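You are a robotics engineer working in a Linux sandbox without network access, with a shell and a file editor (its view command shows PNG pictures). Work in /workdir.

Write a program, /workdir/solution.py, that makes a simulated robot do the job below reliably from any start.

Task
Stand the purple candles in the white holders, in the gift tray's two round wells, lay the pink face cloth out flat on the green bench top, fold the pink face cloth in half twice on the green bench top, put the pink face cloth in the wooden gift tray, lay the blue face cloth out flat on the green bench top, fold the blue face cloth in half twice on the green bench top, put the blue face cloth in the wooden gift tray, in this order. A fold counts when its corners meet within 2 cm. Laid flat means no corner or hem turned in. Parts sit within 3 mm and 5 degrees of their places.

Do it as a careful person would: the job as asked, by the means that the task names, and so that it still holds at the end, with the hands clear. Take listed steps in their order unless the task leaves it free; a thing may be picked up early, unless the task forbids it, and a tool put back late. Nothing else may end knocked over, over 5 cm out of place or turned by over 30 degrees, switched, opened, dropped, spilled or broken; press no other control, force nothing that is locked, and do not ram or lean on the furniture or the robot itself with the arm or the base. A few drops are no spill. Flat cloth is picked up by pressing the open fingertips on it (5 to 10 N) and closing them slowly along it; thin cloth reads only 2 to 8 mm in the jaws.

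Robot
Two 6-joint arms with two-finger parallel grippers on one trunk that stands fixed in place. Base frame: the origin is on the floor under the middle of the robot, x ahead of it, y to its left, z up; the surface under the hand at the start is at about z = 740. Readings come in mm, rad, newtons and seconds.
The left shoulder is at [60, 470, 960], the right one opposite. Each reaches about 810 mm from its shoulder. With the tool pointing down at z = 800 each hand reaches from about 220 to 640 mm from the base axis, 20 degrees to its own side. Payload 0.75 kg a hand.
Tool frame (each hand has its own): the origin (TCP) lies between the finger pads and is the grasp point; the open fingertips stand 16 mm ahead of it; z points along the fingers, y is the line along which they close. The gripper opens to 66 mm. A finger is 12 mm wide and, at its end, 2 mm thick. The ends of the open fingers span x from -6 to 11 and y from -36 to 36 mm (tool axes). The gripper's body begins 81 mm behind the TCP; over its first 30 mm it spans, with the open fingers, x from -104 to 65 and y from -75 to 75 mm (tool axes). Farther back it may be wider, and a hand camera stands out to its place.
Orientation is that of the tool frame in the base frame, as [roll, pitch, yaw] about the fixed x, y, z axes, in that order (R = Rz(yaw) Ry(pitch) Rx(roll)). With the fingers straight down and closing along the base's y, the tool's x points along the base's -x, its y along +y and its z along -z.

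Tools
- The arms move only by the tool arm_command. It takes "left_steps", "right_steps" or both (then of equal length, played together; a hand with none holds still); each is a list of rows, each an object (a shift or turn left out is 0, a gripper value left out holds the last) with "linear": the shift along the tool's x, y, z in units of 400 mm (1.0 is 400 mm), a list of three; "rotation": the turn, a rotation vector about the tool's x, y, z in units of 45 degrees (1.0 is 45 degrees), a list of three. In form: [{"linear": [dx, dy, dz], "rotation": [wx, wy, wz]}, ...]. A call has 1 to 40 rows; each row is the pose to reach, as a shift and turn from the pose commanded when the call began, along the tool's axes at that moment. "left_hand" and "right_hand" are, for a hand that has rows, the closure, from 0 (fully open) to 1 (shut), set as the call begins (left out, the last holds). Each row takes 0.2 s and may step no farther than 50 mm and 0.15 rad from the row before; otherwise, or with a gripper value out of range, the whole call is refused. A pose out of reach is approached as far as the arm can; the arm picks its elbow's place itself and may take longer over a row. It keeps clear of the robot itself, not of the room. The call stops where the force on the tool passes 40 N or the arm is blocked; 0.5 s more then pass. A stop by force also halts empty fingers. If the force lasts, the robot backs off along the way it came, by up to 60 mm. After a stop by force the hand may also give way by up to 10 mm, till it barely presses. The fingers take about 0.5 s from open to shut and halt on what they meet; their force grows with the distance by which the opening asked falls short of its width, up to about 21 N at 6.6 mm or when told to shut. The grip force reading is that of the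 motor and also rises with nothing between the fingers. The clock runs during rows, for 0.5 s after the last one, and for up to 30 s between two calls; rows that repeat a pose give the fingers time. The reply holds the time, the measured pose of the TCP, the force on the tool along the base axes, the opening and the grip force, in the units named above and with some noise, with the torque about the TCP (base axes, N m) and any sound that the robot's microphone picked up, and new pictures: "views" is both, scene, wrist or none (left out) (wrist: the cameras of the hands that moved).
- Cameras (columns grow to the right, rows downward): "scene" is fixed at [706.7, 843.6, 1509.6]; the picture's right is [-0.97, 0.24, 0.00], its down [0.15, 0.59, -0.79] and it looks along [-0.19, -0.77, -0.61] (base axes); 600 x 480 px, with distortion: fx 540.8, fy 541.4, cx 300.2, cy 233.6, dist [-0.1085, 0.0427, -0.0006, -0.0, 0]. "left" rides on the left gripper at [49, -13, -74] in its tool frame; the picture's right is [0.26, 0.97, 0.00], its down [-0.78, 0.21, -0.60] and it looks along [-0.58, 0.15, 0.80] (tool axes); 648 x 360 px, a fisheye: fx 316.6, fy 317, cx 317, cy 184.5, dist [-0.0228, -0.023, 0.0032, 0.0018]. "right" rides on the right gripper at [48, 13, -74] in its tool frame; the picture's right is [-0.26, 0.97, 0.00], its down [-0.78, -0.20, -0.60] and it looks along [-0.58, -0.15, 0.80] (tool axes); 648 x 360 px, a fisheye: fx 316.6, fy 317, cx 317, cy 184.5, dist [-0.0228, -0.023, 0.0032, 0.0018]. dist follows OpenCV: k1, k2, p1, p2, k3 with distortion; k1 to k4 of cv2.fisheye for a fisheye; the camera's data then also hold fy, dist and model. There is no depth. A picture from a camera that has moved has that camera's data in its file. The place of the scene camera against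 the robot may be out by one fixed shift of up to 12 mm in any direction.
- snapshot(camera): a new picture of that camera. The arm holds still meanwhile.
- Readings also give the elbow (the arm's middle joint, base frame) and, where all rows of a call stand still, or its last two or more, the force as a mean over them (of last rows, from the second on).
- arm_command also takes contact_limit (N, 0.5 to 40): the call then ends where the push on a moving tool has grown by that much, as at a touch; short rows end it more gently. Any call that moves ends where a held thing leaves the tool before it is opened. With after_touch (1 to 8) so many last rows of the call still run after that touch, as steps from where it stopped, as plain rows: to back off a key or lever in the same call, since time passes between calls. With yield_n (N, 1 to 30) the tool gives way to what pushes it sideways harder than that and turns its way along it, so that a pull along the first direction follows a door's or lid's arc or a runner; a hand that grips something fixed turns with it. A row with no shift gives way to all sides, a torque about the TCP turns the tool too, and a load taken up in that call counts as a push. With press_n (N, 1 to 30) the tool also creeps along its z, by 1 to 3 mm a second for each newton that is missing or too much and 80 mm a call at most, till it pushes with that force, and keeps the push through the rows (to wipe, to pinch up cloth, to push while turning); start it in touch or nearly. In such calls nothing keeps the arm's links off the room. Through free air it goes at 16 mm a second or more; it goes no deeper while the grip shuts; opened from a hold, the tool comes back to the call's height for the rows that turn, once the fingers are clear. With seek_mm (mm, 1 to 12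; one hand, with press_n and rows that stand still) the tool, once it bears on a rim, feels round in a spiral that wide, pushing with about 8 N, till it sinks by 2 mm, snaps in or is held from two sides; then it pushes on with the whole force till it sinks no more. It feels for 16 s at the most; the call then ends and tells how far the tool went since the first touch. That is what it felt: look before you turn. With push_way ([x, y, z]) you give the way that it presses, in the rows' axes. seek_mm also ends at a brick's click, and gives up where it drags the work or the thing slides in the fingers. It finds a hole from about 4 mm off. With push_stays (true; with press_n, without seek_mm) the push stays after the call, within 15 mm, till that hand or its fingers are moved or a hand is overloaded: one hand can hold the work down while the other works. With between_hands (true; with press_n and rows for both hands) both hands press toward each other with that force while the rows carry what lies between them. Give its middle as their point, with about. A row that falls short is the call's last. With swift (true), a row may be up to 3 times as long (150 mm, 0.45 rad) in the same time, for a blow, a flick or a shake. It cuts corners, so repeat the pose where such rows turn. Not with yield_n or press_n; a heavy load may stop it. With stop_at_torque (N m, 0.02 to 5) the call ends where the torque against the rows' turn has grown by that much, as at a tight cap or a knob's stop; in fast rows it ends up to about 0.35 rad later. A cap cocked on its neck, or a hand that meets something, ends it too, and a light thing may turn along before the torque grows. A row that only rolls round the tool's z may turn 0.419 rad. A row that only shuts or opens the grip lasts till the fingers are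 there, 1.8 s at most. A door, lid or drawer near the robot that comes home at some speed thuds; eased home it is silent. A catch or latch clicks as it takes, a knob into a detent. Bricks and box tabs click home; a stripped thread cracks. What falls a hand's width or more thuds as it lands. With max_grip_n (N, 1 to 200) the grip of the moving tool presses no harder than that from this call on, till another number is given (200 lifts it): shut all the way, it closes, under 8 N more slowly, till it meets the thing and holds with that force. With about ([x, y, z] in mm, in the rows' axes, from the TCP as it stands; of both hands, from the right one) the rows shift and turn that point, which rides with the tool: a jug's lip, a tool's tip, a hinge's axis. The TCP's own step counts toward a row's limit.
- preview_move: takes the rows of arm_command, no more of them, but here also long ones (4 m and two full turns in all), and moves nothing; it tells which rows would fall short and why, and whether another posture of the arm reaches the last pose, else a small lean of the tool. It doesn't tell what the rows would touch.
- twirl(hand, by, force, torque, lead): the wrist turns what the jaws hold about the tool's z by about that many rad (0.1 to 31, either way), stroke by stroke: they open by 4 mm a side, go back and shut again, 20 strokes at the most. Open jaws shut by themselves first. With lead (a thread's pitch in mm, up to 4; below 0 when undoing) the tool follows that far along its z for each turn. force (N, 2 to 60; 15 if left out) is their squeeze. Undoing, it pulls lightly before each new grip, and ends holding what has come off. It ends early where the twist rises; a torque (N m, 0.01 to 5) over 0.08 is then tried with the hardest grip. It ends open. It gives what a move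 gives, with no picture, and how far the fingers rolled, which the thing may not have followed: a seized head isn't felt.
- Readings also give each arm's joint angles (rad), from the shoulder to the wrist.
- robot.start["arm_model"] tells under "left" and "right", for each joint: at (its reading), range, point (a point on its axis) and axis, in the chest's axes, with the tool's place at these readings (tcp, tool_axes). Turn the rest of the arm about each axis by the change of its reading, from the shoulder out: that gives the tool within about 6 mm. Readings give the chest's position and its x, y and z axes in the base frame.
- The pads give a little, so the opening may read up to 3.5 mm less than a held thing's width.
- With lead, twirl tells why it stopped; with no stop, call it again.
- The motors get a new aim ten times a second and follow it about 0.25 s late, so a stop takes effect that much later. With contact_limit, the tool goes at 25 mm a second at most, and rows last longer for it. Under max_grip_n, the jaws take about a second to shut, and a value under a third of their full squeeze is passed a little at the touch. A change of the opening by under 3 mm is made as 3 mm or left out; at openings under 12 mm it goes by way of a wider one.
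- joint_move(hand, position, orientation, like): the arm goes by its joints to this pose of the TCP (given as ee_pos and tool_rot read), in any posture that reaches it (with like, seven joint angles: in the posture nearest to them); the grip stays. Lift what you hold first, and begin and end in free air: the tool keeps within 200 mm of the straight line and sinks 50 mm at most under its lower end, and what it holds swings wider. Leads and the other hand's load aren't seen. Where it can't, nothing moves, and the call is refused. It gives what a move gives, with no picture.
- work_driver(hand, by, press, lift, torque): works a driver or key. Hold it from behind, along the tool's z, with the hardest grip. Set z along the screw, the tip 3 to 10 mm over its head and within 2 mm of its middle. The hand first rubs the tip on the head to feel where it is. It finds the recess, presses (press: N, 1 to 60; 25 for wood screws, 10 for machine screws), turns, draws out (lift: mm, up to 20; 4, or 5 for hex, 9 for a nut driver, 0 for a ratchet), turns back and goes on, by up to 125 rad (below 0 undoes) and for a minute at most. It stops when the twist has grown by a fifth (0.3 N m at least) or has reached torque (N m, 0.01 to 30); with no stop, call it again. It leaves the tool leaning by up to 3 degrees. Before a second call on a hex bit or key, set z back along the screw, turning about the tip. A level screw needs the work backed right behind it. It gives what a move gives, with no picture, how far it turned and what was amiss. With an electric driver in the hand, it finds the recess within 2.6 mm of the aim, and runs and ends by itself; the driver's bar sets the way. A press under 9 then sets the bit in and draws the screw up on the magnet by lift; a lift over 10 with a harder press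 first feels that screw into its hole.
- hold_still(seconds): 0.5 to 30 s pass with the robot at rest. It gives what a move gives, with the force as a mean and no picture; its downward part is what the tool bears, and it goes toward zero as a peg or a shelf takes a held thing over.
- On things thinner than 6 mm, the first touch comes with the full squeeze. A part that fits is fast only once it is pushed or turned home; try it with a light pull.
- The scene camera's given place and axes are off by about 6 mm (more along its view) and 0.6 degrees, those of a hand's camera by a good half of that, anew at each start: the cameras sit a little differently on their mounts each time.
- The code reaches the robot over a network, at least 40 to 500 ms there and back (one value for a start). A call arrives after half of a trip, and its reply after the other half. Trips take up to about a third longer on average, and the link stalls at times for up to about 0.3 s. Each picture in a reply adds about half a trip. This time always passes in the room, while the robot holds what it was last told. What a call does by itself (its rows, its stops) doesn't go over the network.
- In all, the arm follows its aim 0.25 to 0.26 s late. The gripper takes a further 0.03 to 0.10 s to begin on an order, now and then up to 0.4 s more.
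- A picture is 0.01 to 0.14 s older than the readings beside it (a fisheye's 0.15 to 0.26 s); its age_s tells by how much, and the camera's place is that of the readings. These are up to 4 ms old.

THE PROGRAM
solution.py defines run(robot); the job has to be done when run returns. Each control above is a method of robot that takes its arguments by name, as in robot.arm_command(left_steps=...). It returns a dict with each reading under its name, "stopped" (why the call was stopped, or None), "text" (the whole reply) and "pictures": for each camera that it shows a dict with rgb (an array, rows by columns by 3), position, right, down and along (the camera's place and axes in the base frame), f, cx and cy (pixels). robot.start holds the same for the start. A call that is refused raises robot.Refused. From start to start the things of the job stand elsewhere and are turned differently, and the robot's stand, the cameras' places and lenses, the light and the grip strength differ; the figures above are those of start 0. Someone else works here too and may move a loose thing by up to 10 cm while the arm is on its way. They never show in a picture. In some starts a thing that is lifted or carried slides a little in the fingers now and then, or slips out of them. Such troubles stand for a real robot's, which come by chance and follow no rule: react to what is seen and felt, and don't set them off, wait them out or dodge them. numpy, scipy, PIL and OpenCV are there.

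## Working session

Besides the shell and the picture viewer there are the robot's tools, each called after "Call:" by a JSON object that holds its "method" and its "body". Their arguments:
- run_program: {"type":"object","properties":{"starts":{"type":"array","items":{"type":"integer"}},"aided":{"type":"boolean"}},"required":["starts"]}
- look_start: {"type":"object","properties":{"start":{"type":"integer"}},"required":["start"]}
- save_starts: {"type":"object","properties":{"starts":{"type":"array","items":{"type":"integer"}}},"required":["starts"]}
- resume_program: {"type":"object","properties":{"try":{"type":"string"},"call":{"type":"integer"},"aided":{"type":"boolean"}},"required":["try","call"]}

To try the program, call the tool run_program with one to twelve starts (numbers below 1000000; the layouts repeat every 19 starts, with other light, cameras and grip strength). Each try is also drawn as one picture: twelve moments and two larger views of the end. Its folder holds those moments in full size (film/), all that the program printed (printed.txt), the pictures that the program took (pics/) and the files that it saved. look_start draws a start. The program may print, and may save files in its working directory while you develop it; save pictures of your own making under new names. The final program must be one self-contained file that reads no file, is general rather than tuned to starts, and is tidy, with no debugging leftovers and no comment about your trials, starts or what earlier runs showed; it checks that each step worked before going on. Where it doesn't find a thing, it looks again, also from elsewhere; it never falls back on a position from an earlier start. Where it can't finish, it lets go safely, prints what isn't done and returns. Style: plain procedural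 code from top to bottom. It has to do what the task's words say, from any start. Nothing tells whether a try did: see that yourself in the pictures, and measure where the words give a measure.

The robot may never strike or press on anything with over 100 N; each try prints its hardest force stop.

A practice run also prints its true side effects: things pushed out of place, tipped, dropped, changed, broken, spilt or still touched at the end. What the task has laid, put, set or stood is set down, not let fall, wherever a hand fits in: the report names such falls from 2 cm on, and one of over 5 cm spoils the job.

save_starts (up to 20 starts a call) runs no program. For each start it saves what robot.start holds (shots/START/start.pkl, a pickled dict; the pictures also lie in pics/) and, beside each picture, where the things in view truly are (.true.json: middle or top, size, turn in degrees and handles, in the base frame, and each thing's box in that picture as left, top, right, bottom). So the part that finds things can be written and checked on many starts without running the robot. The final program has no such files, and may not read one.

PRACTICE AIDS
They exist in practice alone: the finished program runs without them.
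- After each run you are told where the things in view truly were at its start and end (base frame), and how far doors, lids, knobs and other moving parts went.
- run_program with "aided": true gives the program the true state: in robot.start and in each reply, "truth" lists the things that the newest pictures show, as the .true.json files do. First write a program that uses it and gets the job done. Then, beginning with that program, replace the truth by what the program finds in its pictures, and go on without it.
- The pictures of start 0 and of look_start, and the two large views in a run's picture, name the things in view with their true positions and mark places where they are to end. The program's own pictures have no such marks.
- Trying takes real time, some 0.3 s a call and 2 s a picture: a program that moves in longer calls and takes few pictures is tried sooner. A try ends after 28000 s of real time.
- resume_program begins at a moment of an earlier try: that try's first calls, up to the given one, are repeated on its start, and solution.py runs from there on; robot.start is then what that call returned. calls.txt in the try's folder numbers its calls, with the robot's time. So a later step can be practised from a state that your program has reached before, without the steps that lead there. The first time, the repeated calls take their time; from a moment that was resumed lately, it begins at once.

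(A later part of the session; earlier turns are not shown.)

```bash
cd /workdir && cat src/p2_vision.py src/p4_seecloth.py
```

```text
# ---------------------------------------------------------------- pictures

def picture(camera, reply=None):
    """A camera's picture (from the reply, else a new one) with its calibrated place and its colour maps."""
    if reply is None or camera not in (reply.get('pictures') or {}):
        reply = rig['robot'].snapshot(camera=camera)
    pic = dict(reply['pictures'][camera], camera=camera)
    pic['axes'] = np.array([pic['right'], pic['down'], pic['along']], float)
    pic['position'] = np.array(pic['position'], float)
    if camera == 'scene':
        pic['position'] += rig['scene_shift']
        pic['axes'] = pic['axes'] @ rig['scene_turn'].T
    else:
        arm = rig[camera]
        change = arm['axes'] @ arm['read_axes'].T
        pic['position'] = arm['pose'][:3] + change @ (pic['position'] - arm['read_at']) + arm['axes'] @ arm['mount']
        pic['axes'] = pic['axes'] @ change.T
    pic['log'] = np.log(cv2.GaussianBlur(np.asarray(pic['rgb'], np.float32), (0, 0), 0.8) + 8.0)
    pic['log'] -= rig['cast'].get(camera, 0.0)
    red, blue = pic['log'][..., 0] - pic['log'][..., 1], pic['log'][..., 2] - pic['log'][..., 1]
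    pic.update(red=red, blue=blue, hue=np.degrees(np.arctan2(blue, red)), chroma=np.hypot(red, blue),
               greenness=-(red + blue) / 2)
    dark = ((pic['log'].max(axis=2) < np.log(46.0)) & ((blue < 0.15) | (pic['chroma'] < 0.25))).astype(np.uint8)
    pic['dark'] = cv2.morphologyEx(dark, cv2.MORPH_OPEN, np.ones((7, 7), np.uint8)) > 0
    return pic


def colour(pic, name):
    low, high, chroma = HUES[name]
    in_hue = (pic['hue'] - low) % 360 < high - low
    return (in_hue & (pic['chroma'] > chroma) & (pic['log'].max(axis=2) > np.log(36.0))).astype(np.float32)


def balance_colours():
    """Take each camera's colour cast from how it shows the green bench top."""
    for camera in ('scene',) + HANDS:
        pic = picture(camera, rig['robot'].start)
        green = pic['log'][colour(pic, 'green') > 0]
        if len(green) > 5000:
            rig['cast'][camera] = (np.median(green - green[:, 1:2], axis=0) - BENCH_GREEN).astype(np.float32)


def project(pic, points):
    x, y, z = np.moveaxis((points - pic['position']) @ pic['axes'].T, -1, 0)
    k = pic['dist']
    if pic['model'] == 'fisheye':
        radius = np.hypot(x, y) + 1e-9
        angle = np.arctan2(radius, z)
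        scale = angle * np.polyval([k[3], k[2], k[1], k[0], 1.0], np.minimum(angle, 1.3) ** 2) / radius
        u, v = x * scale, y * scale
    else:
        x, y = x / np.maximum(z, 1.0), y / np.maximum(z, 1.0)
        square = x * x + y * y
        scale = np.polyval([k[4], k[1], k[0], 1.0], square)
        u = x * scale + 2 * k[2] * x * y + k[3] * (square + 2 * x * x)
        v = y * scale + 2 * k[3] * x * y + k[2] * (square + 2 * y * y)
    return np.stack([pic['cx'] + pic['f'] * u, pic['cy'] + pic['fy'] * v], axis=-1)


def sample(image, pixels, outside=0.0):
    pixels = pixels.astype(np.float32)
    return cv2.remap(np.asarray(image, np.float32), pixels[..., 0], pixels[..., 1], cv2.INTER_LINEAR,
                     borderValue=outside)


def grid(low, high, step):
    """Points of a plan of the bench: the first index runs along x, the second along y."""
    return np.stack(np.meshgrid(np.arange(low[0], high[0], step), np.arange(low[1], high[1], step), indexing='ij'), -1)


def at_height(xy, height):
    xy = np.asarray(xy, float)
    return np.concatenate([xy, np.full(xy.shape[:-1] + (1,), TABLE + height)], axis=-1)


def plan_view(pic, image, points, height, outside=0.0):
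    return sample(image, project(pic, at_height(points, height)), outside)


def biggest_patch(mask):
    count, labels, stats, _ = cv2.connectedComponentsWithStats(mask.astype(np.uint8))
    return labels == 1 + np.argmax(stats[1:, cv2.CC_STAT_AREA]) if count > 1 else np.zeros(mask.shape, bool)


# ---------------------------------------------------------------- fitting models to edges

def line_edges(start, end, count):
    points = np.linspace(start, end, 2 * count + 1)[1::2]
    return np.stack([points, points + unit(np.subtract(end, start))], axis=1)


def circle_edges(middle, radius, count, arc=(0.0, 2 * np.pi)):
    angles = np.linspace(*arc, count, endpoint=False)[:, None] + [0.0, 0.03]
    return np.add(middle, radius * np.stack([np.cos(angles), np.sin(angles), 0 * angles], axis=-1))


def displaced(points, motion, pivot):
    return pivot + (points - pivot) @ turn(motion[:3]).T + motion[3:]


def fit_edges(pic, edges, pivot, spread, widths, motion=np.zeros(6), hidden=None):
    """The rigid motion (turn about pivot, shift) that lays a model's edges on the picture's, and how many then fit."""
    blind = cv2.dilate((pic['dark'] if hidden is None else pic['dark'] | hidden).astype(np.uint8), np.ones((7, 7)))
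    index = np.arange(len(edges))
    for width in widths:
        pixels = project(pic, displaced(edges, motion, pivot))
        normals = unit(pixels[:, 1] - pixels[:, 0])[:, ::-1] * [-1.0, 1.0]
        offsets = np.arange(-width - 1.0, width + 1.1, 0.5)
        across = pixels[:, :1] + normals[:, None] * offsets[:, None]
        profile, offsets = np.exp(sample(pic['log'], across)), offsets[2:-2]
        profile /= profile.mean(axis=(1, 2), keepdims=True)
        unseen = sample(blind, across, 1.0)[:, 2:-2] > 0
        contrast = length(profile[:, 4:] - profile[:, :-4]) * ~unseen
        best = np.clip((contrast * np.exp(-0.5 * (offsets / width) ** 2)).argmax(axis=1), 1, len(offsets) - 2)
        before, peak, after = (contrast[index, best + k] for k in (-1, 0, 1))
        found = (peak > 0.1) & (peak >= np.maximum(before, after)) & ~unseen[:, len(offsets) // 2]
        offset = offsets[best] + 0.25 * (before - after) / np.minimum(before - 2 * peak + after, -1e-6)
        targets, normals = (pixels[:, 0] + normals * offset[:, None])[found], normals[found]

        def misses(trial):
            gaps = ((project(pic, displaced(edges[found, 0], trial, pivot)) - targets) * normals).sum(axis=1)
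            return np.r_[np.sign(gaps) * np.sqrt(2 * np.log1p((gaps / 0.7) ** 2)) * 0.5, trial / spread]

        result = least_squares(misses, motion, x_scale=spread, max_nfev=20)
        motion = result.x
    return motion, int((np.abs(result.fun[:-6]) < 0.6).sum())


# ---------------------------------------------------------------- the tray, the bench and the hands' calibration

def from_tray(points):
    """Tray frame to base frame."""
    x, y, yaw = world['tray']
    return np.asarray(points, float) @ turn(UP * yaw).T + [x, y, TABLE]


def to_tray(points):
    x, y, yaw = world['tray']
    return (np.asarray(points, float) - [x, y, TABLE]) @ turn(UP * yaw)


def tray_outline(pic):
    """Samples of the tray's outline as this camera sees it, and the outward directions there (tray frame)."""
    eye = to_tray(pic['position'])
    edges, outward = [], []
    for axis, sign in itertools.product((0, 1), (-1, 1)):
        out = np.eye(3)[axis] * sign
        along = np.eye(3)[1 - axis] * TRAY_HALF[1 - axis]
        top = BLOCK_HEIGHT if (axis, sign) == (0, -1) else TRAY_HEIGHT
        middle = out * TRAY_HALF[axis] + UP * (0.0 if eye @ out > TRAY_HALF[axis] else top)
        edges.append(line_edges(middle - along, middle + along, 30 if axis else 18))
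        outward += [out] * len(edges[-1])
    return np.concatenate(edges), np.array(outward)


def tray_edges(pic):
    (x, y), wall, top, block = TRAY_HALF, TRAY_WALL, TRAY_HEIGHT, BLOCK_HEIGHT
    edges = [tray_outline(pic)[0], line_edges([x - wall, wall - y, top], [x - wall, y - wall, top], 12),
             line_edges([BLOCK_END, wall - y, block], [BLOCK_END, y - wall, block], 14)]
    for sign in (-1, 1):
        edges.append(line_edges([-x, sign * (y - wall), top], [x - wall, sign * (y - wall), top], 30))
        if sign * to_tray(pic['position'])[1] > y:
            edges.append(line_edges([-x, sign * y, top], [x, sign * y, top], 30))
    for well, filled in zip(WELLS, world['filled']):
        if not filled:
            edges.append(circle_edges(np.r_[well, block], WELL_RADIUS, 36))
    return from_tray(np.concatenate(edges))


def align_tray(pic, pivot, spread, hidden=None):
    """The motion of the tray's model that fits the picture: first by its colour against the bench, then by edges."""
    outline, outward = tray_outline(pic)
    woodness = (colour(pic, 'wood') - colour(pic, 'green')) * (1.0 if hidden is None else ~hidden)
    random = np.random.default_rng(0)
    motion, scatter, fits = np.zeros(6), spread * 1.3, []
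    for margin in (20.0, 16.0, 12.0, 9.0, 7.0, 5.0, 4.0, 3.0, 3.0, 2.0, 2.0, 2.0):
        probes = from_tray(np.array([outline[:, 0] - outward * margin, outline[:, 0] + outward * margin]))
        trials = motion + random.normal(size=(400, 6)) * scatter
        pixels = project(pic, pivot + np.einsum('tij,spj->tspi', turn(trials[:, :3]), probes - pivot) + trials[:, None, None, 3:])
        smooth = cv2.GaussianBlur(woodness, (0, 0), 0.4 * margin)
        scores = (sample(smooth, pixels[:, 0]) - sample(smooth, pixels[:, 1])).sum(axis=1)
        best = trials[np.argsort(0.5 * ((trials / spread) ** 2).sum(axis=1) - scores)[:25]]
        motion, scatter = best.mean(axis=0), 0.4 * scatter + 0.6 * best.std(axis=0)
    for start in [motion, np.zeros(6), *best[:3]]:
        fits.append(fit_edges(pic, tray_edges(pic), pivot, spread, (5, 3, 2, 2), start, hidden))
    return max(fits, key=lambda fit: fit[1])


def find_bench(pic):
    """Find the green top in a scene picture and level the camera by its edges; False if it doesn't show."""
    points = grid((100.0, -900.0), (1200.0, 900.0), 3.0)
    green = (plan_view(pic, colour(pic, 'green'), points, 0.0) > 0.5).astype(np.uint8)
    green = biggest_patch(cv2.morphologyEx(green, cv2.MORPH_OPEN, np.ones((3, 3))))
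    if green.sum() < 15000:
        return False
    middle = at_height(np.percentile(points[green], [0.1, 99.9], axis=0).mean(axis=0), 0.0)
    corners = middle + np.array([[-1, -1, 0], [1, -1, 0], [1, 1, 0], [-1, 1, 0]]) * np.r_[BENCH_HALF, 0.0]
    edges = np.concatenate([line_edges(corners[k - 1], corners[k], 50) for k in range(4)])
    mask = dict(pic, log=cv2.GaussianBlur(colour(pic, 'green'), (0, 0), 1.0)[..., None] * np.ones(3), dark=pic['dark'] & False)
    motion, count = fit_edges(mask, edges, middle, np.array([0.012, 0.012, 0.03, 30.0, 30.0, 20.0]), (20, 12, 7, 4, 3))
    dbg('bench', count, np.degrees(motion[:3]), motion[3:])
    if count < 60:
        return False
    levelling = turn(-motion[:3] * [1, 1, 0])
    rig['scene_turn'] = levelling @ rig['scene_turn']
    offset = pic['position'] - middle - motion[3:]
    rig['scene_shift'] = rig['scene_shift'] + UP * (TABLE + (levelling @ offset)[2] - pic['position'][2])
    world['bench'] = (pic['position'] - levelling @ offset)[:2] + [-BENCH_HALF, BENCH_HALF]
    return True


def find_tray(pic):
    """Find the tray in a scene picture; False if it doesn't show."""
    points = grid(*world['bench'], 3.0)
    wood = cv2.blur(plan_view(pic, colour(pic, 'wood'), points, TRAY_HEIGHT / 2), (5, 5)) > 0.3
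    wood = biggest_patch(cv2.morphologyEx(wood.astype(np.uint8), cv2.MORPH_OPEN, np.ones((21, 21))))
    known, guesses, fits = world.get('tray'), [], []
    if wood.sum() > 2000:
        middle, sides, angle = cv2.minAreaRect(points[wood].astype(np.float32))
        yaw = np.radians(angle) + (np.pi / 2 if sides[1] > sides[0] else 0.0)
        guesses = [np.r_[middle, wrap(yaw + end)] for end in (0.0, np.pi)]
    if known is not None:
        guesses = [known] + [guess for guess in guesses if np.cos(guess[2] - known[2]) > 0.0]
    for guess in guesses:
        world['tray'] = guess
        motion, count = align_tray(pic, at_height(guess[:2], 0.0), np.array([0.003, 0.003, 0.03, 8.0, 8.0, 0.5]))
        fits.append((count, guess + motion[[3, 4, 2]]))
    count, found = max(fits, key=lambda fit: fit[0], default=(0, None))
    world['tray'] = found if count > 90 else known
    dbg('tray', [f[0] for f in fits], found)
    return count > 90


def on_bench(xy, margin):
    low, high = world['bench']
    return np.all((xy > low + margin) & (xy < high - margin), axis=-1)


def calibrate_mount(hand, pic):
    """Correct the camera's place on the hand by where the tips of the open fingers show."""
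    arm, step = rig[hand], 0.25
    outline = grid((-10.0, -8.0), (16.1, 12.1), step)
    x, y = outline[..., 0], outline[..., 1]
    finger = ((y > 0) & (x < 8.0 - 0.33 * y) & (y > -0.45 * (2.0 + x))).astype(np.float32)
    tips = []
    for sign in (-1, 1):
        window = (grid((-18.0, -16.0), (24.1, 20.1), step) + [0.0, OPEN / 2]) * [1, sign]
        points = np.concatenate([window, np.full(window.shape[:2] + (1,), FINGERTIP[2])], axis=-1)
        seen = sample(pic['log'].max(axis=2) < np.log(62.0), project(pic, arm['pose'][:3] + points @ arm['axes'].T))
        _, quality, _, (column, row) = cv2.minMaxLoc(cv2.matchTemplate(seen, finger, cv2.TM_CCOEFF_NORMED))
        if quality < 0.8:
            return False
        tips.append([row * step - 8.0, sign * (OPEN / 2 + column * step - 8.0), FINGERTIP[2]])
    eye = arm['axes'].T @ (pic['position'] - arm['pose'][:3])
    scale = OPEN / (tips[1][1] - tips[0][1])
    arm['mount'] = arm['mount'] + UP * FINGERTIP[2] - (np.mean(tips, axis=0) - eye) * scale - eye
    return True


def correct_hand(hand, motion):
    """Take a motion of the tray's model about the TCP as an error of the hand's pose."""
    arm = rig[hand]
    arm['tilt'] = arm['tilt'] - arm_plane(hand, arm['read_at'], arm['read_axes']).T @ motion[:3]
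    arm['shift'] = arm['shift'] - turn(-motion[:3]) @ motion[3:]
    update_pose(hand)


# ---------------------------------------------------------------- holders and candles

def ring_mean(image, inner, outer, step):
    reach = int(np.ceil(outer / step))
    radius = length(grid((-reach, -reach), (reach + 1, reach + 1), 1.0)) * step
    kernel = ((radius >= inner) & (radius <= outer)).astype(np.float32)
    return cv2.filter2D(image, -1, kernel / kernel.sum())


def part_scores(pic, kind, points, step, foot=0.0):
    """For each point of a plan, how much the picture looks like an upright part standing there (0 to 1)."""
    radius, height = PARTS[kind]['radius'], PARTS[kind]['height']
    if kind == 'candle':
        top, middle, low = (plan_view(pic, colour(pic, 'purple'), points, foot + height * k) for k in (1.0, 0.65, 0.3))
        body = np.minimum.reduce([ring_mean(view, 0.0, radius - 2.0, step) for view in (top, middle, low)])
        return body - 0.4 * ring_mean(top, radius + 1.0, radius + 6.0, step)
    grey = ((pic['greenness'] < 0.12) & (pic['chroma'] < 0.33) & ~pic['dark']).astype(np.float32)
    grey, light = (plan_view(pic, image, points, foot + height) for image in (grey, pic['log'].min(axis=2)))
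    rim = ring_mean(light, HOLDER_BORE + 0.5, radius - 0.5, step)
    contrast = np.minimum(rim - ring_mean(light, 13.0, HOLDER_BORE - 2.0, step),
                          rim - ring_mean(light, radius + 2.0, radius + 7.0, step))
    return ring_mean(grey, 0.0, radius, step) * np.tanh(np.maximum(contrast, 0.0) / 0.3)


def find_parts(pic, kind, low, high, step=2.0):
    """Places of up to two upright parts that stand on the bench within a rectangle, the clearest first."""
    points = grid(np.subtract(low, 35.0), np.add(high, 35.0), step)
    in_tray = np.all(np.abs(to_tray(at_height(points, 0.0))[..., :2]) < TRAY_HALF + 8.0, axis=-1)
    inside = np.all((points >= low) & (points <= high), axis=-1) & on_bench(points, -15.0) & ~in_tray
    scores, places = part_scores(pic, kind, points, step) * inside, []
    while len(places) < 2 and scores.max() > 0.4:
        places.append(points.reshape(-1, 2)[scores.argmax()])
        dbg('quiet', kind, places[-1], scores.max())
        scores = scores * (length(points - places[-1]) > 36.0)
    return places


def part_edges(kind, top, axis, eye):
    """The edges of a part, seen from eye, whose top face has its middle at top."""
    radius, height = PARTS[kind]['radius'], PARTS[kind]['height']
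    frame = turn(np.cross(UP, axis))
    view = frame.T @ (eye - top)
    facing, half = bearing(view), np.arccos(min(1.0, radius / length(view[:2])))
    if kind == 'holder':
        edges = [circle_edges(-0.5 * UP, radius - 0.2, 48), circle_edges(-0.7 * UP, HOLDER_BORE, 48)]
    else:
        edges = [circle_edges(0.0 * UP, radius - 1.4, 24, (facing - 1.1, facing + 1.1)),
                 circle_edges(-1.2 * UP, radius, 40, (facing + 1.5, facing + 2 * np.pi - 1.5))]
    if half > 0.5:
        edges.append(circle_edges((2.5 - height) * UP, radius - 0.5, 16, (facing - 0.8 * half, facing + 0.8 * half)))
        for sign in (-1, 1):
            side = np.r_[radius * heading(facing + sign * half), 0.0]
            edges.append(line_edges(side - 8.0 * UP, side + (6.0 - height) * UP, 8))
    return top + np.concatenate(edges) @ frame.T


def fit_part(pic, kind, top, axis, spread):
    """Refine the middle of a part's top face and its axis; also gives how many edge points fit."""
    for widths in ((10, 6, 4), (3, 2, 2)):
        motion, count = fit_edges(pic, part_edges(kind, top, axis, pic['position']), top, spread, widths)
        top, axis = top + motion[3:], turn(motion[:3]) @ axis
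    return top, axis, count


# ---------------------------------------------------------------- seeing cloth

def cloth_colour(pic, name):
    """Where the picture has the cloth's colour, which fades toward white in bright light."""
    red, blue = pic['red'], pic['blue']
    faded = (red < -0.02) & (blue > 0.1) if name == 'blue' else (red > 0.03) & (blue > -0.04) & (blue < 0.14 + 0.3 * red)
    return (colour(pic, name) > 0) | (faded & (pic['log'].max(axis=2) > np.log(140.0)))


def cloth_plan(pic, name, points, foot=0.0):
    """For points of a plan: +1 under the cloth, -1 beside it and 0 where the picture doesn't tell."""
    other = (pic['greenness'] > 0.08) | (pic['log'].max(axis=2) > np.log(50.0))
    signs = np.where(cloth_colour(pic, name), 1.0, -1.0 * other) * ~covered_by(pic, filled_wells())
    plan = np.minimum(plan_view(pic, signs, points, foot), plan_view(pic, signs, points, foot + LAYER))
    low, high = world['bench']
    known = np.all((points > low - [60.0, -4.0]) & (points < high + [0.0, -4.0 if name == 'blue' else 60.0]), axis=-1)
    if pic['camera'] in HANDS:
        rays = (at_height(points, foot) - pic['position']) @ rig[pic['camera']]['axes']
        known &= rays[..., 0] > -0.42 * rays[..., 2]   # farther on, the fingers are in the way
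    return (plan * known).astype(np.float32)


def cloth_outline(pic, name, foot=0.0, region=None):
    """The cloth's outline on the bench, counterclockwise in steps of 2 mm; None if it doesn't show."""
    low, high = world['bench'] + [[-60.0], [60.0]] if region is None else region
    plan = cloth_plan(pic, name, grid(low, high, 1.5), foot)
    patch = biggest_patch(cv2.GaussianBlur(plan, (0, 0), 1.0) > 0.1)
    if patch.sum() < 1500:
        return None
    contours, _ = cv2.findContours(patch.astype(np.uint8), cv2.RETR_EXTERNAL, cv2.CHAIN_APPROX_NONE)
    points = low + 1.5 * max(contours, key=len)[:, 0, ::-1]
    points = sum(np.roll(points, k, axis=0) for k in (-1, 0, 1)) / 3
    way = np.r_[0.0, np.cumsum(length(np.diff(points, axis=0)))]
    return np.stack([np.interp(np.arange(0.0, way[-1], 2.0), way, values) for values in points.T], axis=1)


def area(outline):
    return cv2.contourArea(outline.astype(np.float32))


def side_of(direction, way):
    """An edge's direction and the direction into the cloth, for an edge that runs with (1) or against (-1) the outline."""
    return unit(direction), turned(unit(direction), way * np.pi / 2)


def outline_corners(outline):
    """The outline's corners, each with its two sides and with how much it looks like a corner of the cloth (0 to 1)."""
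    def chords(near, far):
        return [np.roll(outline, -way * far, axis=0) - np.roll(outline, -way * near, axis=0) for way in (1, -1)]

    def bends(near, far):
        after, before = chords(near, far)
        return wrap(bearing(after.T) - bearing(-before.T))

    bend, sharp, true_bend = bends(0, 10), bends(1, 6), bends(3, 16)
    corners = []
    for index in np.flatnonzero((bend == maximum_filter1d(bend, 21, mode='wrap')) & (bend > 0.55)):
        sides = [side_of(chord[index], way) for chord, way in zip(chords(3, 16), (1, -1))]
        rightness = np.interp(true_bend[index], [0.7, 1.15, 1.45, 1.8, 2.4], [0.05, 0.4, 1.0, 1.0, 0.6])
        sharpness = np.clip(sharp[index] / max(true_bend[index], 0.7) / 0.85, 0.3, 1.0)
        place = outline[index] - 3.0 * unit(sides[0][0] + sides[1][0])
        corners.append({'index': index, 'place': place, 'sides': sides, 'inset': 17.0, 'merit': rightness * sharpness})
    return corners


def straight_run(outline, index, way):
    """The points of the outline from one of them on, as far as they keep close to a straight line."""
    points = outline[(index + way * np.arange(min(150, len(outline) // 2))) % len(outline)] - outline[index]
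    count = 2
    while count < len(points) and np.abs(points[:count] @ turned(unit(points[count]), np.pi / 2)).max() < 9.0:
        count += 1
    return outline[index] + points[:count]


def rectangle(outline, forward=(1.0, 0.0)):
    """The outline as a rectangle: its middle, its axis nearest to forward, its sides along and across that, and its misfit."""
    angle = np.radians(cv2.minAreaRect(outline.astype(np.float32))[2])
    axis = max((heading(angle + k * np.pi / 2) for k in range(4)), key=lambda direction: direction @ forward)
    axes = np.array([axis, turned(axis, np.pi / 2)])
    local = outline @ axes.T
    low, high = np.percentile(local, [8, 92], axis=0)
    beyond = np.maximum(low - local, local - high).max(axis=1)
    gaps = [length(local - corner).min() for corner in itertools.product(*zip(low, high))]
    return {'middle': (low + high) / 2 @ axes, 'axes': axes, 'sides': high - low,
            'misfit': max(np.abs(beyond).max(), max(gaps))}


def corner_of(shape, far, left, inset):
    """A rectangle's corner (far and left are 1 or -1), held across the side that runs to the left or the right."""
    forward, sideways = -far * shape['axes'][0], -left * shape['axes'][1]
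    place = shape['middle'] + shape['sides'] / 2 * [far, left] @ shape['axes']
    return {'place': place, 'sides': [(sideways, forward), (forward, sideways)], 'inset': inset}


def edge_hold(place, side):
    return {'place': place, 'sides': [side, (-side[0], side[1])], 'inset': 0.0}


def other_side(hold):
    return {**hold, 'sides': hold['sides'][::-1]}


def sight_hold(pic, name, hold, search, swing=0.45):
    """Put a corner or a point of an edge where the picture shows it; False if there is none near."""
    is_corner, arm = hold['inset'] > 0.0, 28 if pic['camera'] in HANDS else 50
    offsets = grid([-search - arm] * 2, [search + arm + 1] * 2, 1.0)
    plan = cloth_plan(pic, name, hold['place'] + offsets)
    known, window, total = (plan != 0).astype(np.float32), grid((-arm, -arm), (arm + 1, arm + 1), 1.0), 0.0
    for along, inward in hold['sides']:
        responses = []
        for angle in np.linspace(-swing, swing, 9):
            u, v = window @ turned(along, angle), window @ turned(inward, angle)
            strips = [((u > 0) & (u < arm) & (np.abs(v) < 5.0)) * np.clip(sign * v, 0.0, 1.0) for sign in (1, -1)]
            inner, outer = (strip / strip.sum() for strip in strips)
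            in_view = np.minimum(cv2.filter2D(known, -1, inner), cv2.filter2D(known, -1, outer))
            contrast = np.minimum(cv2.filter2D(plan, -1, inner - outer) / 2, in_view)
            responses.append(contrast / np.maximum(in_view, 0.6) - 0.1 * abs(angle))
        total = total + np.max(responses, axis=0) / 2
    astray = length(offsets) > search if is_corner else np.abs(offsets @ hold['sides'][0][0]) > 1.0
    scores = (total - 0.15 * (length(offsets) / search) ** 2 - 9.0 * astray).ravel()
    best = scores.argmax()
    dbg('quiet sight', pic['camera'], hold['place'], offsets.reshape(-1, 2)[best], float(total.ravel()[best]))
    if total.ravel()[best] < 0.5:
        return False
    hold['place'] = hold['place'] + offsets.reshape(-1, 2)[best]
    return True
```

```bash
cd /workdir && cat src/p3_parts.py
```

```text
# ---------------------------------------------------------------- getting to know the bench

def look_at_tray(hand, pose):
    """Calibrate a hand and its camera on the tray, seen from a pose; False if the tray doesn't fit the picture."""
    reply = go(hand, raised(hand, 130.0), pose, grip=OPEN, rest=2, views='wrist')
    calibrate_mount(hand, picture(hand, reply))
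    motion, count = align_tray(picture(hand, reply), rig[hand]['pose'][:3], np.array([0.06, 0.06, 0.08, 12.0, 12.0, 5.0]))
    dbg('look_at_tray', hand, count, np.degrees(motion[:3]), motion[3:], rig[hand]['mount'])
    if count < 80:
        return False
    correct_hand(hand, motion)
    return True


def tray_viewpoint(hand, attempt):
    if hand == 'right':
        tip = from_tray([-TRAY_HALF[0] + 10.0 * attempt, 0.0, 160.0 + 35.0 * attempt])
        return pose_at(hand, tip, world['tray'][2])
    outward = heading(arm_bearing(hand, world['tray']))
    poses = (pose_at(hand, at_height(world['tray'][:2] - back * outward, 190.0 + 35.0 * attempt),
                     bearing(outward), 0.45 * outward) for back in range(260, 900, 20))
    return next(pose for pose in poses if in_reach(hand, pose))


def survey():
    """Find the bench and the tray, and bring both hands and the scene camera into one frame."""
    world['filled'] = [None, None]
    balance_colours()
    for attempt in itertools.count():
        reply = park(views='scene')
        if find_bench(picture('scene', reply)) and find_tray(picture('scene', reply)):
            break
        if attempt == 2:
            raise GiveUp('the green bench or the tray is not in view')
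    world['eye'] = picture('scene', reply)['position']
    for hand in ('left', 'right'):
        if not any(look_at_tray(hand, tray_viewpoint(hand, attempt)) for attempt in range(3)):
            raise GiveUp('the %s camera does not find the tray' % hand)
        if hand == 'left':
            park([hand])
    low_view = pose_at('right', from_tray([WELLS[0, 0], 0.0, 75.0]), world['tray'][2])
    sight_on_tray('right', go('right', low_view, speed=120.0, rest=2, views='wrist'), [])
    common = np.r_[(rig['left']['shift'] + rig['right']['shift'])[:2] / 2, 0.0]
    rig['scene_shift'] -= common
    world['tray'] -= common
    world['bench'] -= common[:2]
    for hand in HANDS:
        rig[hand]['shift'] -= common
        update_pose(hand)


# ---------------------------------------------------------------- holders and candles

def look_for_parts():
    """The loose holders and candles, and everything on the bench that a hand or a carried part must clear."""
    pic = picture('scene', park(views='scene'))
    find_tray(pic)
    world['parts'] = [(kind, place) for kind in PARTS for place in find_parts(pic, kind, *world['bench'])]
    points = grid(*world['bench'], 10.0)
    cloth = np.maximum(colour(pic, 'pink'), colour(pic, 'blue'))
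    heaps = np.minimum(plan_view(pic, cloth, points, 5.0), plan_view(pic, cloth, points, 25.0)) > 0.5
    world['heaps'] = points[heaps & on_bench(points, 25.0)]
    dbg('parts', [(k, p) for k, p in world['parts']])


def obstacles(apart_from):
    """Rows of x, y, radius and height for what stands on the bench, but for the part at the given place."""
    rows = [[*place, PARTS[kind]['radius'], PARTS[kind]['height'] + 7.0]
            for kind, place in world['parts'] if length(place - apart_from) > 30.0]
    rows += [[*place, 7.0, 50.0] for place in world['heaps']]
    rows += [[*place[:2], 2.0, TRAY_HEIGHT] for place in from_tray(at_height(
        grid(-TRAY_HALF, TRAY_HALF + 1.0, 20.0).reshape(-1, 2), 0.0))]
    rows += [[*from_tray(np.r_[well, 0.0])[:2], WELL_RADIUS, 56.0 if filled == 'holder' else 80.0]
             for well, filled in zip(WELLS, world['filled']) if filled]
    return np.array(rows)


def best_grasp(hand, place, others):
    """The yaw and the forward lean that reach a place with the most room for the fingers, and their cost."""
    best = (np.inf, 0.0, 0.0)
    for swing in np.arange(-1.6, 1.61, 0.2):
        yaw = arm_bearing(hand, place) + swing
        fingers = place + np.outer([-42.0, 42.0], heading(yaw + np.pi / 2))
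        room = (length(fingers[:, None] - others[:, :2]) - others[:, 2]).min()
        for lean in np.arange(0.0, 0.95 if abs(swing) < 0.9 else 0.01, 0.05):
            if all(in_reach(hand, pose_at(hand, at_height(place, h), yaw, lean * heading(yaw))) for h in (25.0, 110.0)):
                cost = 0.05 * abs(swing) + (0.5 + lean if lean else 0.0) + max(0.0, 25.0 - room) / 25.0
                best = min(best, (cost, yaw, lean))
                break
    return best


def holds(hand, kind):
    return abs(rig[hand]['width'] + 0.5 - 2 * PARTS[kind]['radius']) < 3.5


def see_held_part(hand, kind, pic, axis_spread):
    """Measure where the part sits in the fingers (tool frame)."""
    arm = rig[hand]
    spread = np.array([axis_spread, axis_spread, 1e-3, 3.0, 3.0, 3.0])
    top, axis, count = fit_part(pic, kind, arm['pose'][:3] + arm['axes'] @ arm['top'], arm['axes'] @ arm['axis'], spread)
    if count > 28:
        arm['top'], arm['axis'] = arm['axes'].T @ (top - arm['pose'][:3]), arm['axes'].T @ axis
    dbg('held', kind, count, arm['top'], np.degrees(arm['axis'][:2]), 'top', top, np.degrees(axis[:2]))


def pick_part(hand, kind, place, yaw, lean):
    """Close in on a part by the hand's camera, grip it near its top and lift it; False if it isn't held."""
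    arm, part = rig[hand], PARTS[kind]

    def over(height):
        return pose_at(hand, at_height(place, height), yaw, lean * heading(yaw))

    go(hand, raised(hand, 115.0), over(115.0), grip=OPEN)
    for search in (45.0, 20.0, 20.0):
        pic = picture(hand, go(hand, over(92.0), speed=120.0, rest=2, views='wrist'))
        seen = find_parts(pic, kind, place - search, place + search, 1.0)
        if not seen:
            return False
        top, _, count = fit_part(pic, kind, at_height(seen[0], part['height']), UP, np.array([0.01, 0.01, 1e-3, 4, 4, 3]))
        dbg('pick', hand, kind, 'expected', place, 'seen', seen[0], top, count)
        place = top[:2]
        if not in_reach(hand, shifted(over(part['height']), np.r_[-12.0 * heading(arm_bearing(hand, place)), 0.0])):
            return False
        if length(place - tip_of(arm['pose'])[:2]) < 10.0:
            break
    height = top[2] - TABLE
    go(hand, over(height + 14.0), speed=100.0)
    go(hand, over(height - part['grip']), speed=80.0)
    if length(tip_of(arm['pose']) - at_height(place, height - part['grip'])) > 2.5:
        go(hand, over(height - part['grip']))
    stay([hand], 3, grip=0.0)
    if not holds(hand, kind):
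        stay([hand], 2, grip=OPEN)
        return False
    arm['top'] = arm['axes'].T @ (top - arm['pose'][:3]) * [1, 0, 1]
    arm['axis'] = unit(arm['axes'].T @ UP * [1, 0, 1])
    reply = go(hand, shifted(arm['pose'], UP * 22.0), speed=120.0, rest=1, views='wrist')
    if holds(hand, kind):
        see_held_part(hand, kind, picture(hand, reply), 0.02)
    return holds(hand, kind)


def pose_for_foot(hand, kind, foot, yaw):
    """The pose that has the held part upright with the middle of its foot at a point."""
    arm = rig[hand]
    pose = pose_at(hand, foot, yaw)
    axis = tool_axes(pose) @ arm['axis']
    pose[4:] = unit(axis[:2]) * np.arccos(min(1.0, axis[2]))
    pose[:3] = foot - tool_axes(pose) @ (arm['top'] - PARTS[kind]['height'] * arm['axis'])
    return pose


def foot_of(hand, kind):
    arm = rig[hand]
    return arm['pose'][:3] + arm['axes'] @ (arm['top'] - PARTS[kind]['height'] * arm['axis'])


def carry_part(hand, kind, goal, yaw):
    """Carry the held part over what lies in its way to a point."""
    start = foot_of(hand, kind)
    others = obstacles(start[:2])
    gaps = length(np.linspace(start[:2], goal[:2], 30)[:, None] - others[:, :2]).min(axis=0) - others[:, 2]
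    height = max(others[gaps < 55.0, 3].max(initial=0.0) + 16.0, 25.0, goal[2] - TABLE)
    go(hand, pose_for_foot(hand, kind, at_height(start[:2], height), rig[hand]['pose'][3]), speed=120.0)
    if holds(hand, kind):
        go(hand, pose_for_foot(hand, kind, at_height(goal[:2], height), yaw), speed=160.0)
    return holds(hand, kind)


def let_go_of_part(hand):
    stay([hand], 2, grip=OPEN)
    return go(hand, shifted(rig[hand]['pose'], UP * 55.0), speed=150.0, rest=2, views='wrist')


def set_part_down(hand, kind, place, yaw):
    if carry_part(hand, kind, at_height(place, 25.0), yaw):
        go(hand, pose_for_foot(hand, kind, at_height(place, 10.0), yaw), speed=100.0)
        go(hand, pose_for_foot(hand, kind, at_height(place, -9.0), yaw), speed=20.0, contact_limit=7.0)
        let_go_of_part(hand)


def free_place(hand, origin, lean):
    """A place with room around it that this hand reaches at its lean, and the right hand upright."""
    others, best = obstacles(origin), (-np.inf, None)
    for place in grid(*world['bench'], 15.0).reshape(-1, 2):
        yaw = arm_bearing(hand, place)
        if (on_bench(place, 55.0) and in_reach('right', pose_at('right', at_height(place, 160.0), 0.0))
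                and in_reach(hand, pose_at(hand, at_height(place, 130.0), yaw, lean * heading(yaw)))):
            room = (length(place - others[:, :2]) - others[:, 2]).min()
            best = max(best, (min(room, 75.0) - 0.02 * length(place - origin), place), key=lambda entry: entry[0])
    return best[1] if best[0] > 32.0 else None


def covered_by(pic, cylinders):
    """The pixels covered by upright cylinders, each given by its foot, radius and height."""
    mask = np.zeros(pic['dark'].shape, np.uint8)
    for foot, radius, height in cylinders:
        rings = np.concatenate([circle_edges(foot + UP * z, radius, 24)[:, 0] for z in (0.0, height)])
        cv2.fillConvexPoly(mask, cv2.convexHull(project(pic, rings).astype(np.int32)), 1)
    return mask > 0


def filled_wells():
    return [(from_tray(np.r_[well, BLOCK_HEIGHT]), WELL_RADIUS, 30.0 if filled == 'holder' else 50.0)
            for well, filled in zip(WELLS, world['filled']) if filled]


def sight_on_tray(hand, reply, cylinders):
    """Correct the hand's pose by the tray in its picture; False if the tray isn't where it was."""
    pic, spread = picture(hand, reply), np.array([0.01, 0.01, 0.015, 5.0, 5.0, 2.5])
    motion, count = align_tray(pic, rig[hand]['pose'][:3], spread, covered_by(pic, cylinders + filled_wells()))
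    dbg('quiet sight', count, np.degrees(motion[:3]), motion[3:])
    found = count >= 30 and length(motion[3:]) < 14.0
    if found:
        correct_hand(hand, motion)
    return found


def sight_on_mouth(hand, kind, reply, mouth):
    """Measure the held part and the rim that it has to pass in one picture; None if the rim doesn't show."""
    see_held_part(hand, kind, picture(hand, reply), 0.015)
    held = [(foot_of(hand, kind), PARTS[kind]['radius'], PARTS[kind]['height'])]
    sight_on_tray(hand, reply, held)
    pic, held = picture(hand, reply), [(foot_of(hand, kind), PARTS[kind]['radius'] - 0.5, PARTS[kind]['height'])]
    radii = [WELL_RADIUS] if kind == 'holder' else [HOLDER_BORE, PARTS['holder']['radius'] - 0.2]
    edges = np.concatenate([circle_edges(mouth, radius, 140 // len(radii)) for radius in radii])
    fits = [fit_edges(pic, edges, mouth, np.array([1e-3, 1e-3, 1e-3, 2.0, 2.0, 1e-3]), widths, hidden=covered_by(pic, held))
            for widths in ((3, 2, 2), (9, 5, 3, 2))]
    motion, count = max(fits, key=lambda fit: fit[1])
    dbg('mouth', [f[1] for f in fits], motion[3:], 'foot', foot_of(hand, kind) - mouth - motion[3:])
    return mouth + motion[3:] if count >= 14 else None


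def seat_part(hand, kind, well):
    """Lower the held part into a well, or into the holder in it, till it is just over the floor there."""
    floor = TRAY_FLOOR if kind == 'holder' else TRAY_FLOOR + HOLDER_FLOOR
    rim = BLOCK_HEIGHT if kind == 'holder' else TRAY_FLOOR + PARTS['holder']['height']
    depth = min(rim - floor, PARTS[kind]['height'] - PARTS[kind]['grip'] - 2.0)
    mouth, yaw = from_tray(np.r_[well, rim]), world['tray'][2]

    def lower_to(gap, **options):
        return go(hand, pose_for_foot(hand, kind, mouth + UP * gap, yaw), **options)

    if not carry_part(hand, kind, mouth + UP * 22.0, yaw):
        return False
    for _ in range(4):
        sighted = False
        for gap in (16.0, 9.0):
            reply = lower_to(gap, speed=80.0, rest=2, views='wrist')
            if not holds(hand, kind):
                return False
            seen = sight_on_mouth(hand, kind, reply, mouth)
            if seen is not None:
                mouth, sighted = seen, True
        if not sighted:
            return False
        for _ in range(4):
            lower_to(3.5)
            dbg('foot', foot_of(hand, kind) - mouth)
            if length((foot_of(hand, kind) - mouth)[:2]) < 1.1:
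                break
        reply = lower_to(-7.0, speed=25.0, rest=1, contact_limit=6.0, views='wrist')
        see_held_part(hand, kind, picture(hand, reply), 0.04)
        dbg('in', foot_of(hand, kind) - mouth)
        if foot_of(hand, kind)[2] < mouth[2] - 3.5:
            lower_to(2.0 - depth, speed=50.0)
            dbg('down', foot_of(hand, kind) - mouth)
            if foot_of(hand, kind)[2] < mouth[2] + 9.0 - depth:
                return True
        go(hand, shifted(rig[hand]['pose'], UP * (mouth[2] + 22.0 - foot_of(hand, kind)[2])), speed=120.0)
    return False


def shows_seated(hand, kind, well, reply):
    """Whether the hand's picture shows the part upright at its full depth."""
    foot = from_tray(np.r_[well, TRAY_FLOOR if kind == 'holder' else TRAY_FLOOR + HOLDER_FLOOR])
    radius, height = PARTS[kind]['radius'], PARTS[kind]['height']
    sight_on_tray(hand, reply, [(foot + UP * 19.0, WELL_RADIUS, height - 19.0)])
    pic, top = picture(hand, reply), foot + UP * height
    if kind == 'candle':
        rim = PARTS['holder']['height'] - HOLDER_FLOOR
        expected = covered_by(pic, [(foot + UP * rim, radius, height - rim)]) & ~pic['dark']
        seen = (colour(pic, 'purple') > 0) & covered_by(pic, [(foot + UP * rim, 1.6 * radius, height - 15.0)])
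        dbg('seated', kind, (expected & seen).sum() / max(1, (expected | seen).sum()))
        return (expected & seen).sum() > 0.55 * (expected | seen).sum()
    motion, count = fit_edges(pic, part_edges(kind, top, UP, pic['position'])[:-32], top,
                              np.array([0.05, 0.05, 1e-3, 3.0, 3.0, 3.0]), (10, 6, 3, 2))
    dbg('seated', kind, count, np.degrees(motion[:3]), motion[3:])
    return count > 18 and length(motion[3:5]) < 7.0 and abs(motion[5]) < 9.0


def leave_seated(hand, kind, well):
    """Let go of the part; whether it is then seen in its place, from near or from higher up."""
    if shows_seated(hand, kind, well, let_go_of_part(hand)):
        return True
    return shows_seated(hand, kind, well, go(hand, shifted(rig[hand]['pose'], [-15.0, 0.0, 35.0]), rest=2, views='wrist'))


def stand_part(kind, index):
    """Bring a holder into a well, or a candle into the holder there."""
    for _ in range(8):
        look_for_parts()
        places = [place for name, place in world['parts'] if name == kind]
        if not places:
            continue
        grasps = [(best_grasp(hand, place, obstacles(place)), hand, place) for hand in HANDS for place in places]
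        (_, yaw, lean), hand, place = min(grasps, key=lambda entry: entry[0][0] + 0.5 * (entry[1] == 'left')
                                          + 1e-4 * length(entry[2] - world['tray'][:2]))
        direct = hand == 'right' and lean == 0.0
        if not direct:
            lean = max(lean, 0.25)
            stop = free_place(hand, place, lean)
        dbg('stand', kind, index, hand, place, yaw, lean)
        if not pick_part(hand, kind, place, yaw, lean):
            continue
        place = foot_of(hand, kind)[:2]
        if not direct:
            set_part_down(hand, kind, stop, arm_bearing(hand, stop))
        elif seat_part(hand, kind, WELLS[index]):
            if leave_seated(hand, kind, WELLS[index]):
                world['filled'][index] = kind
                return
        elif holds(hand, kind):
            set_part_down(hand, kind, place, yaw)
    raise GiveUp('a %s could not be stood in its place' % kind)


def stand_candles():
    far_first = np.argsort([from_tray(np.r_[well, 0.0])[1] for well in WELLS])
    for kind in ('holder', 'candle'):
        for index in far_first:
            stand_part(kind, index)
```

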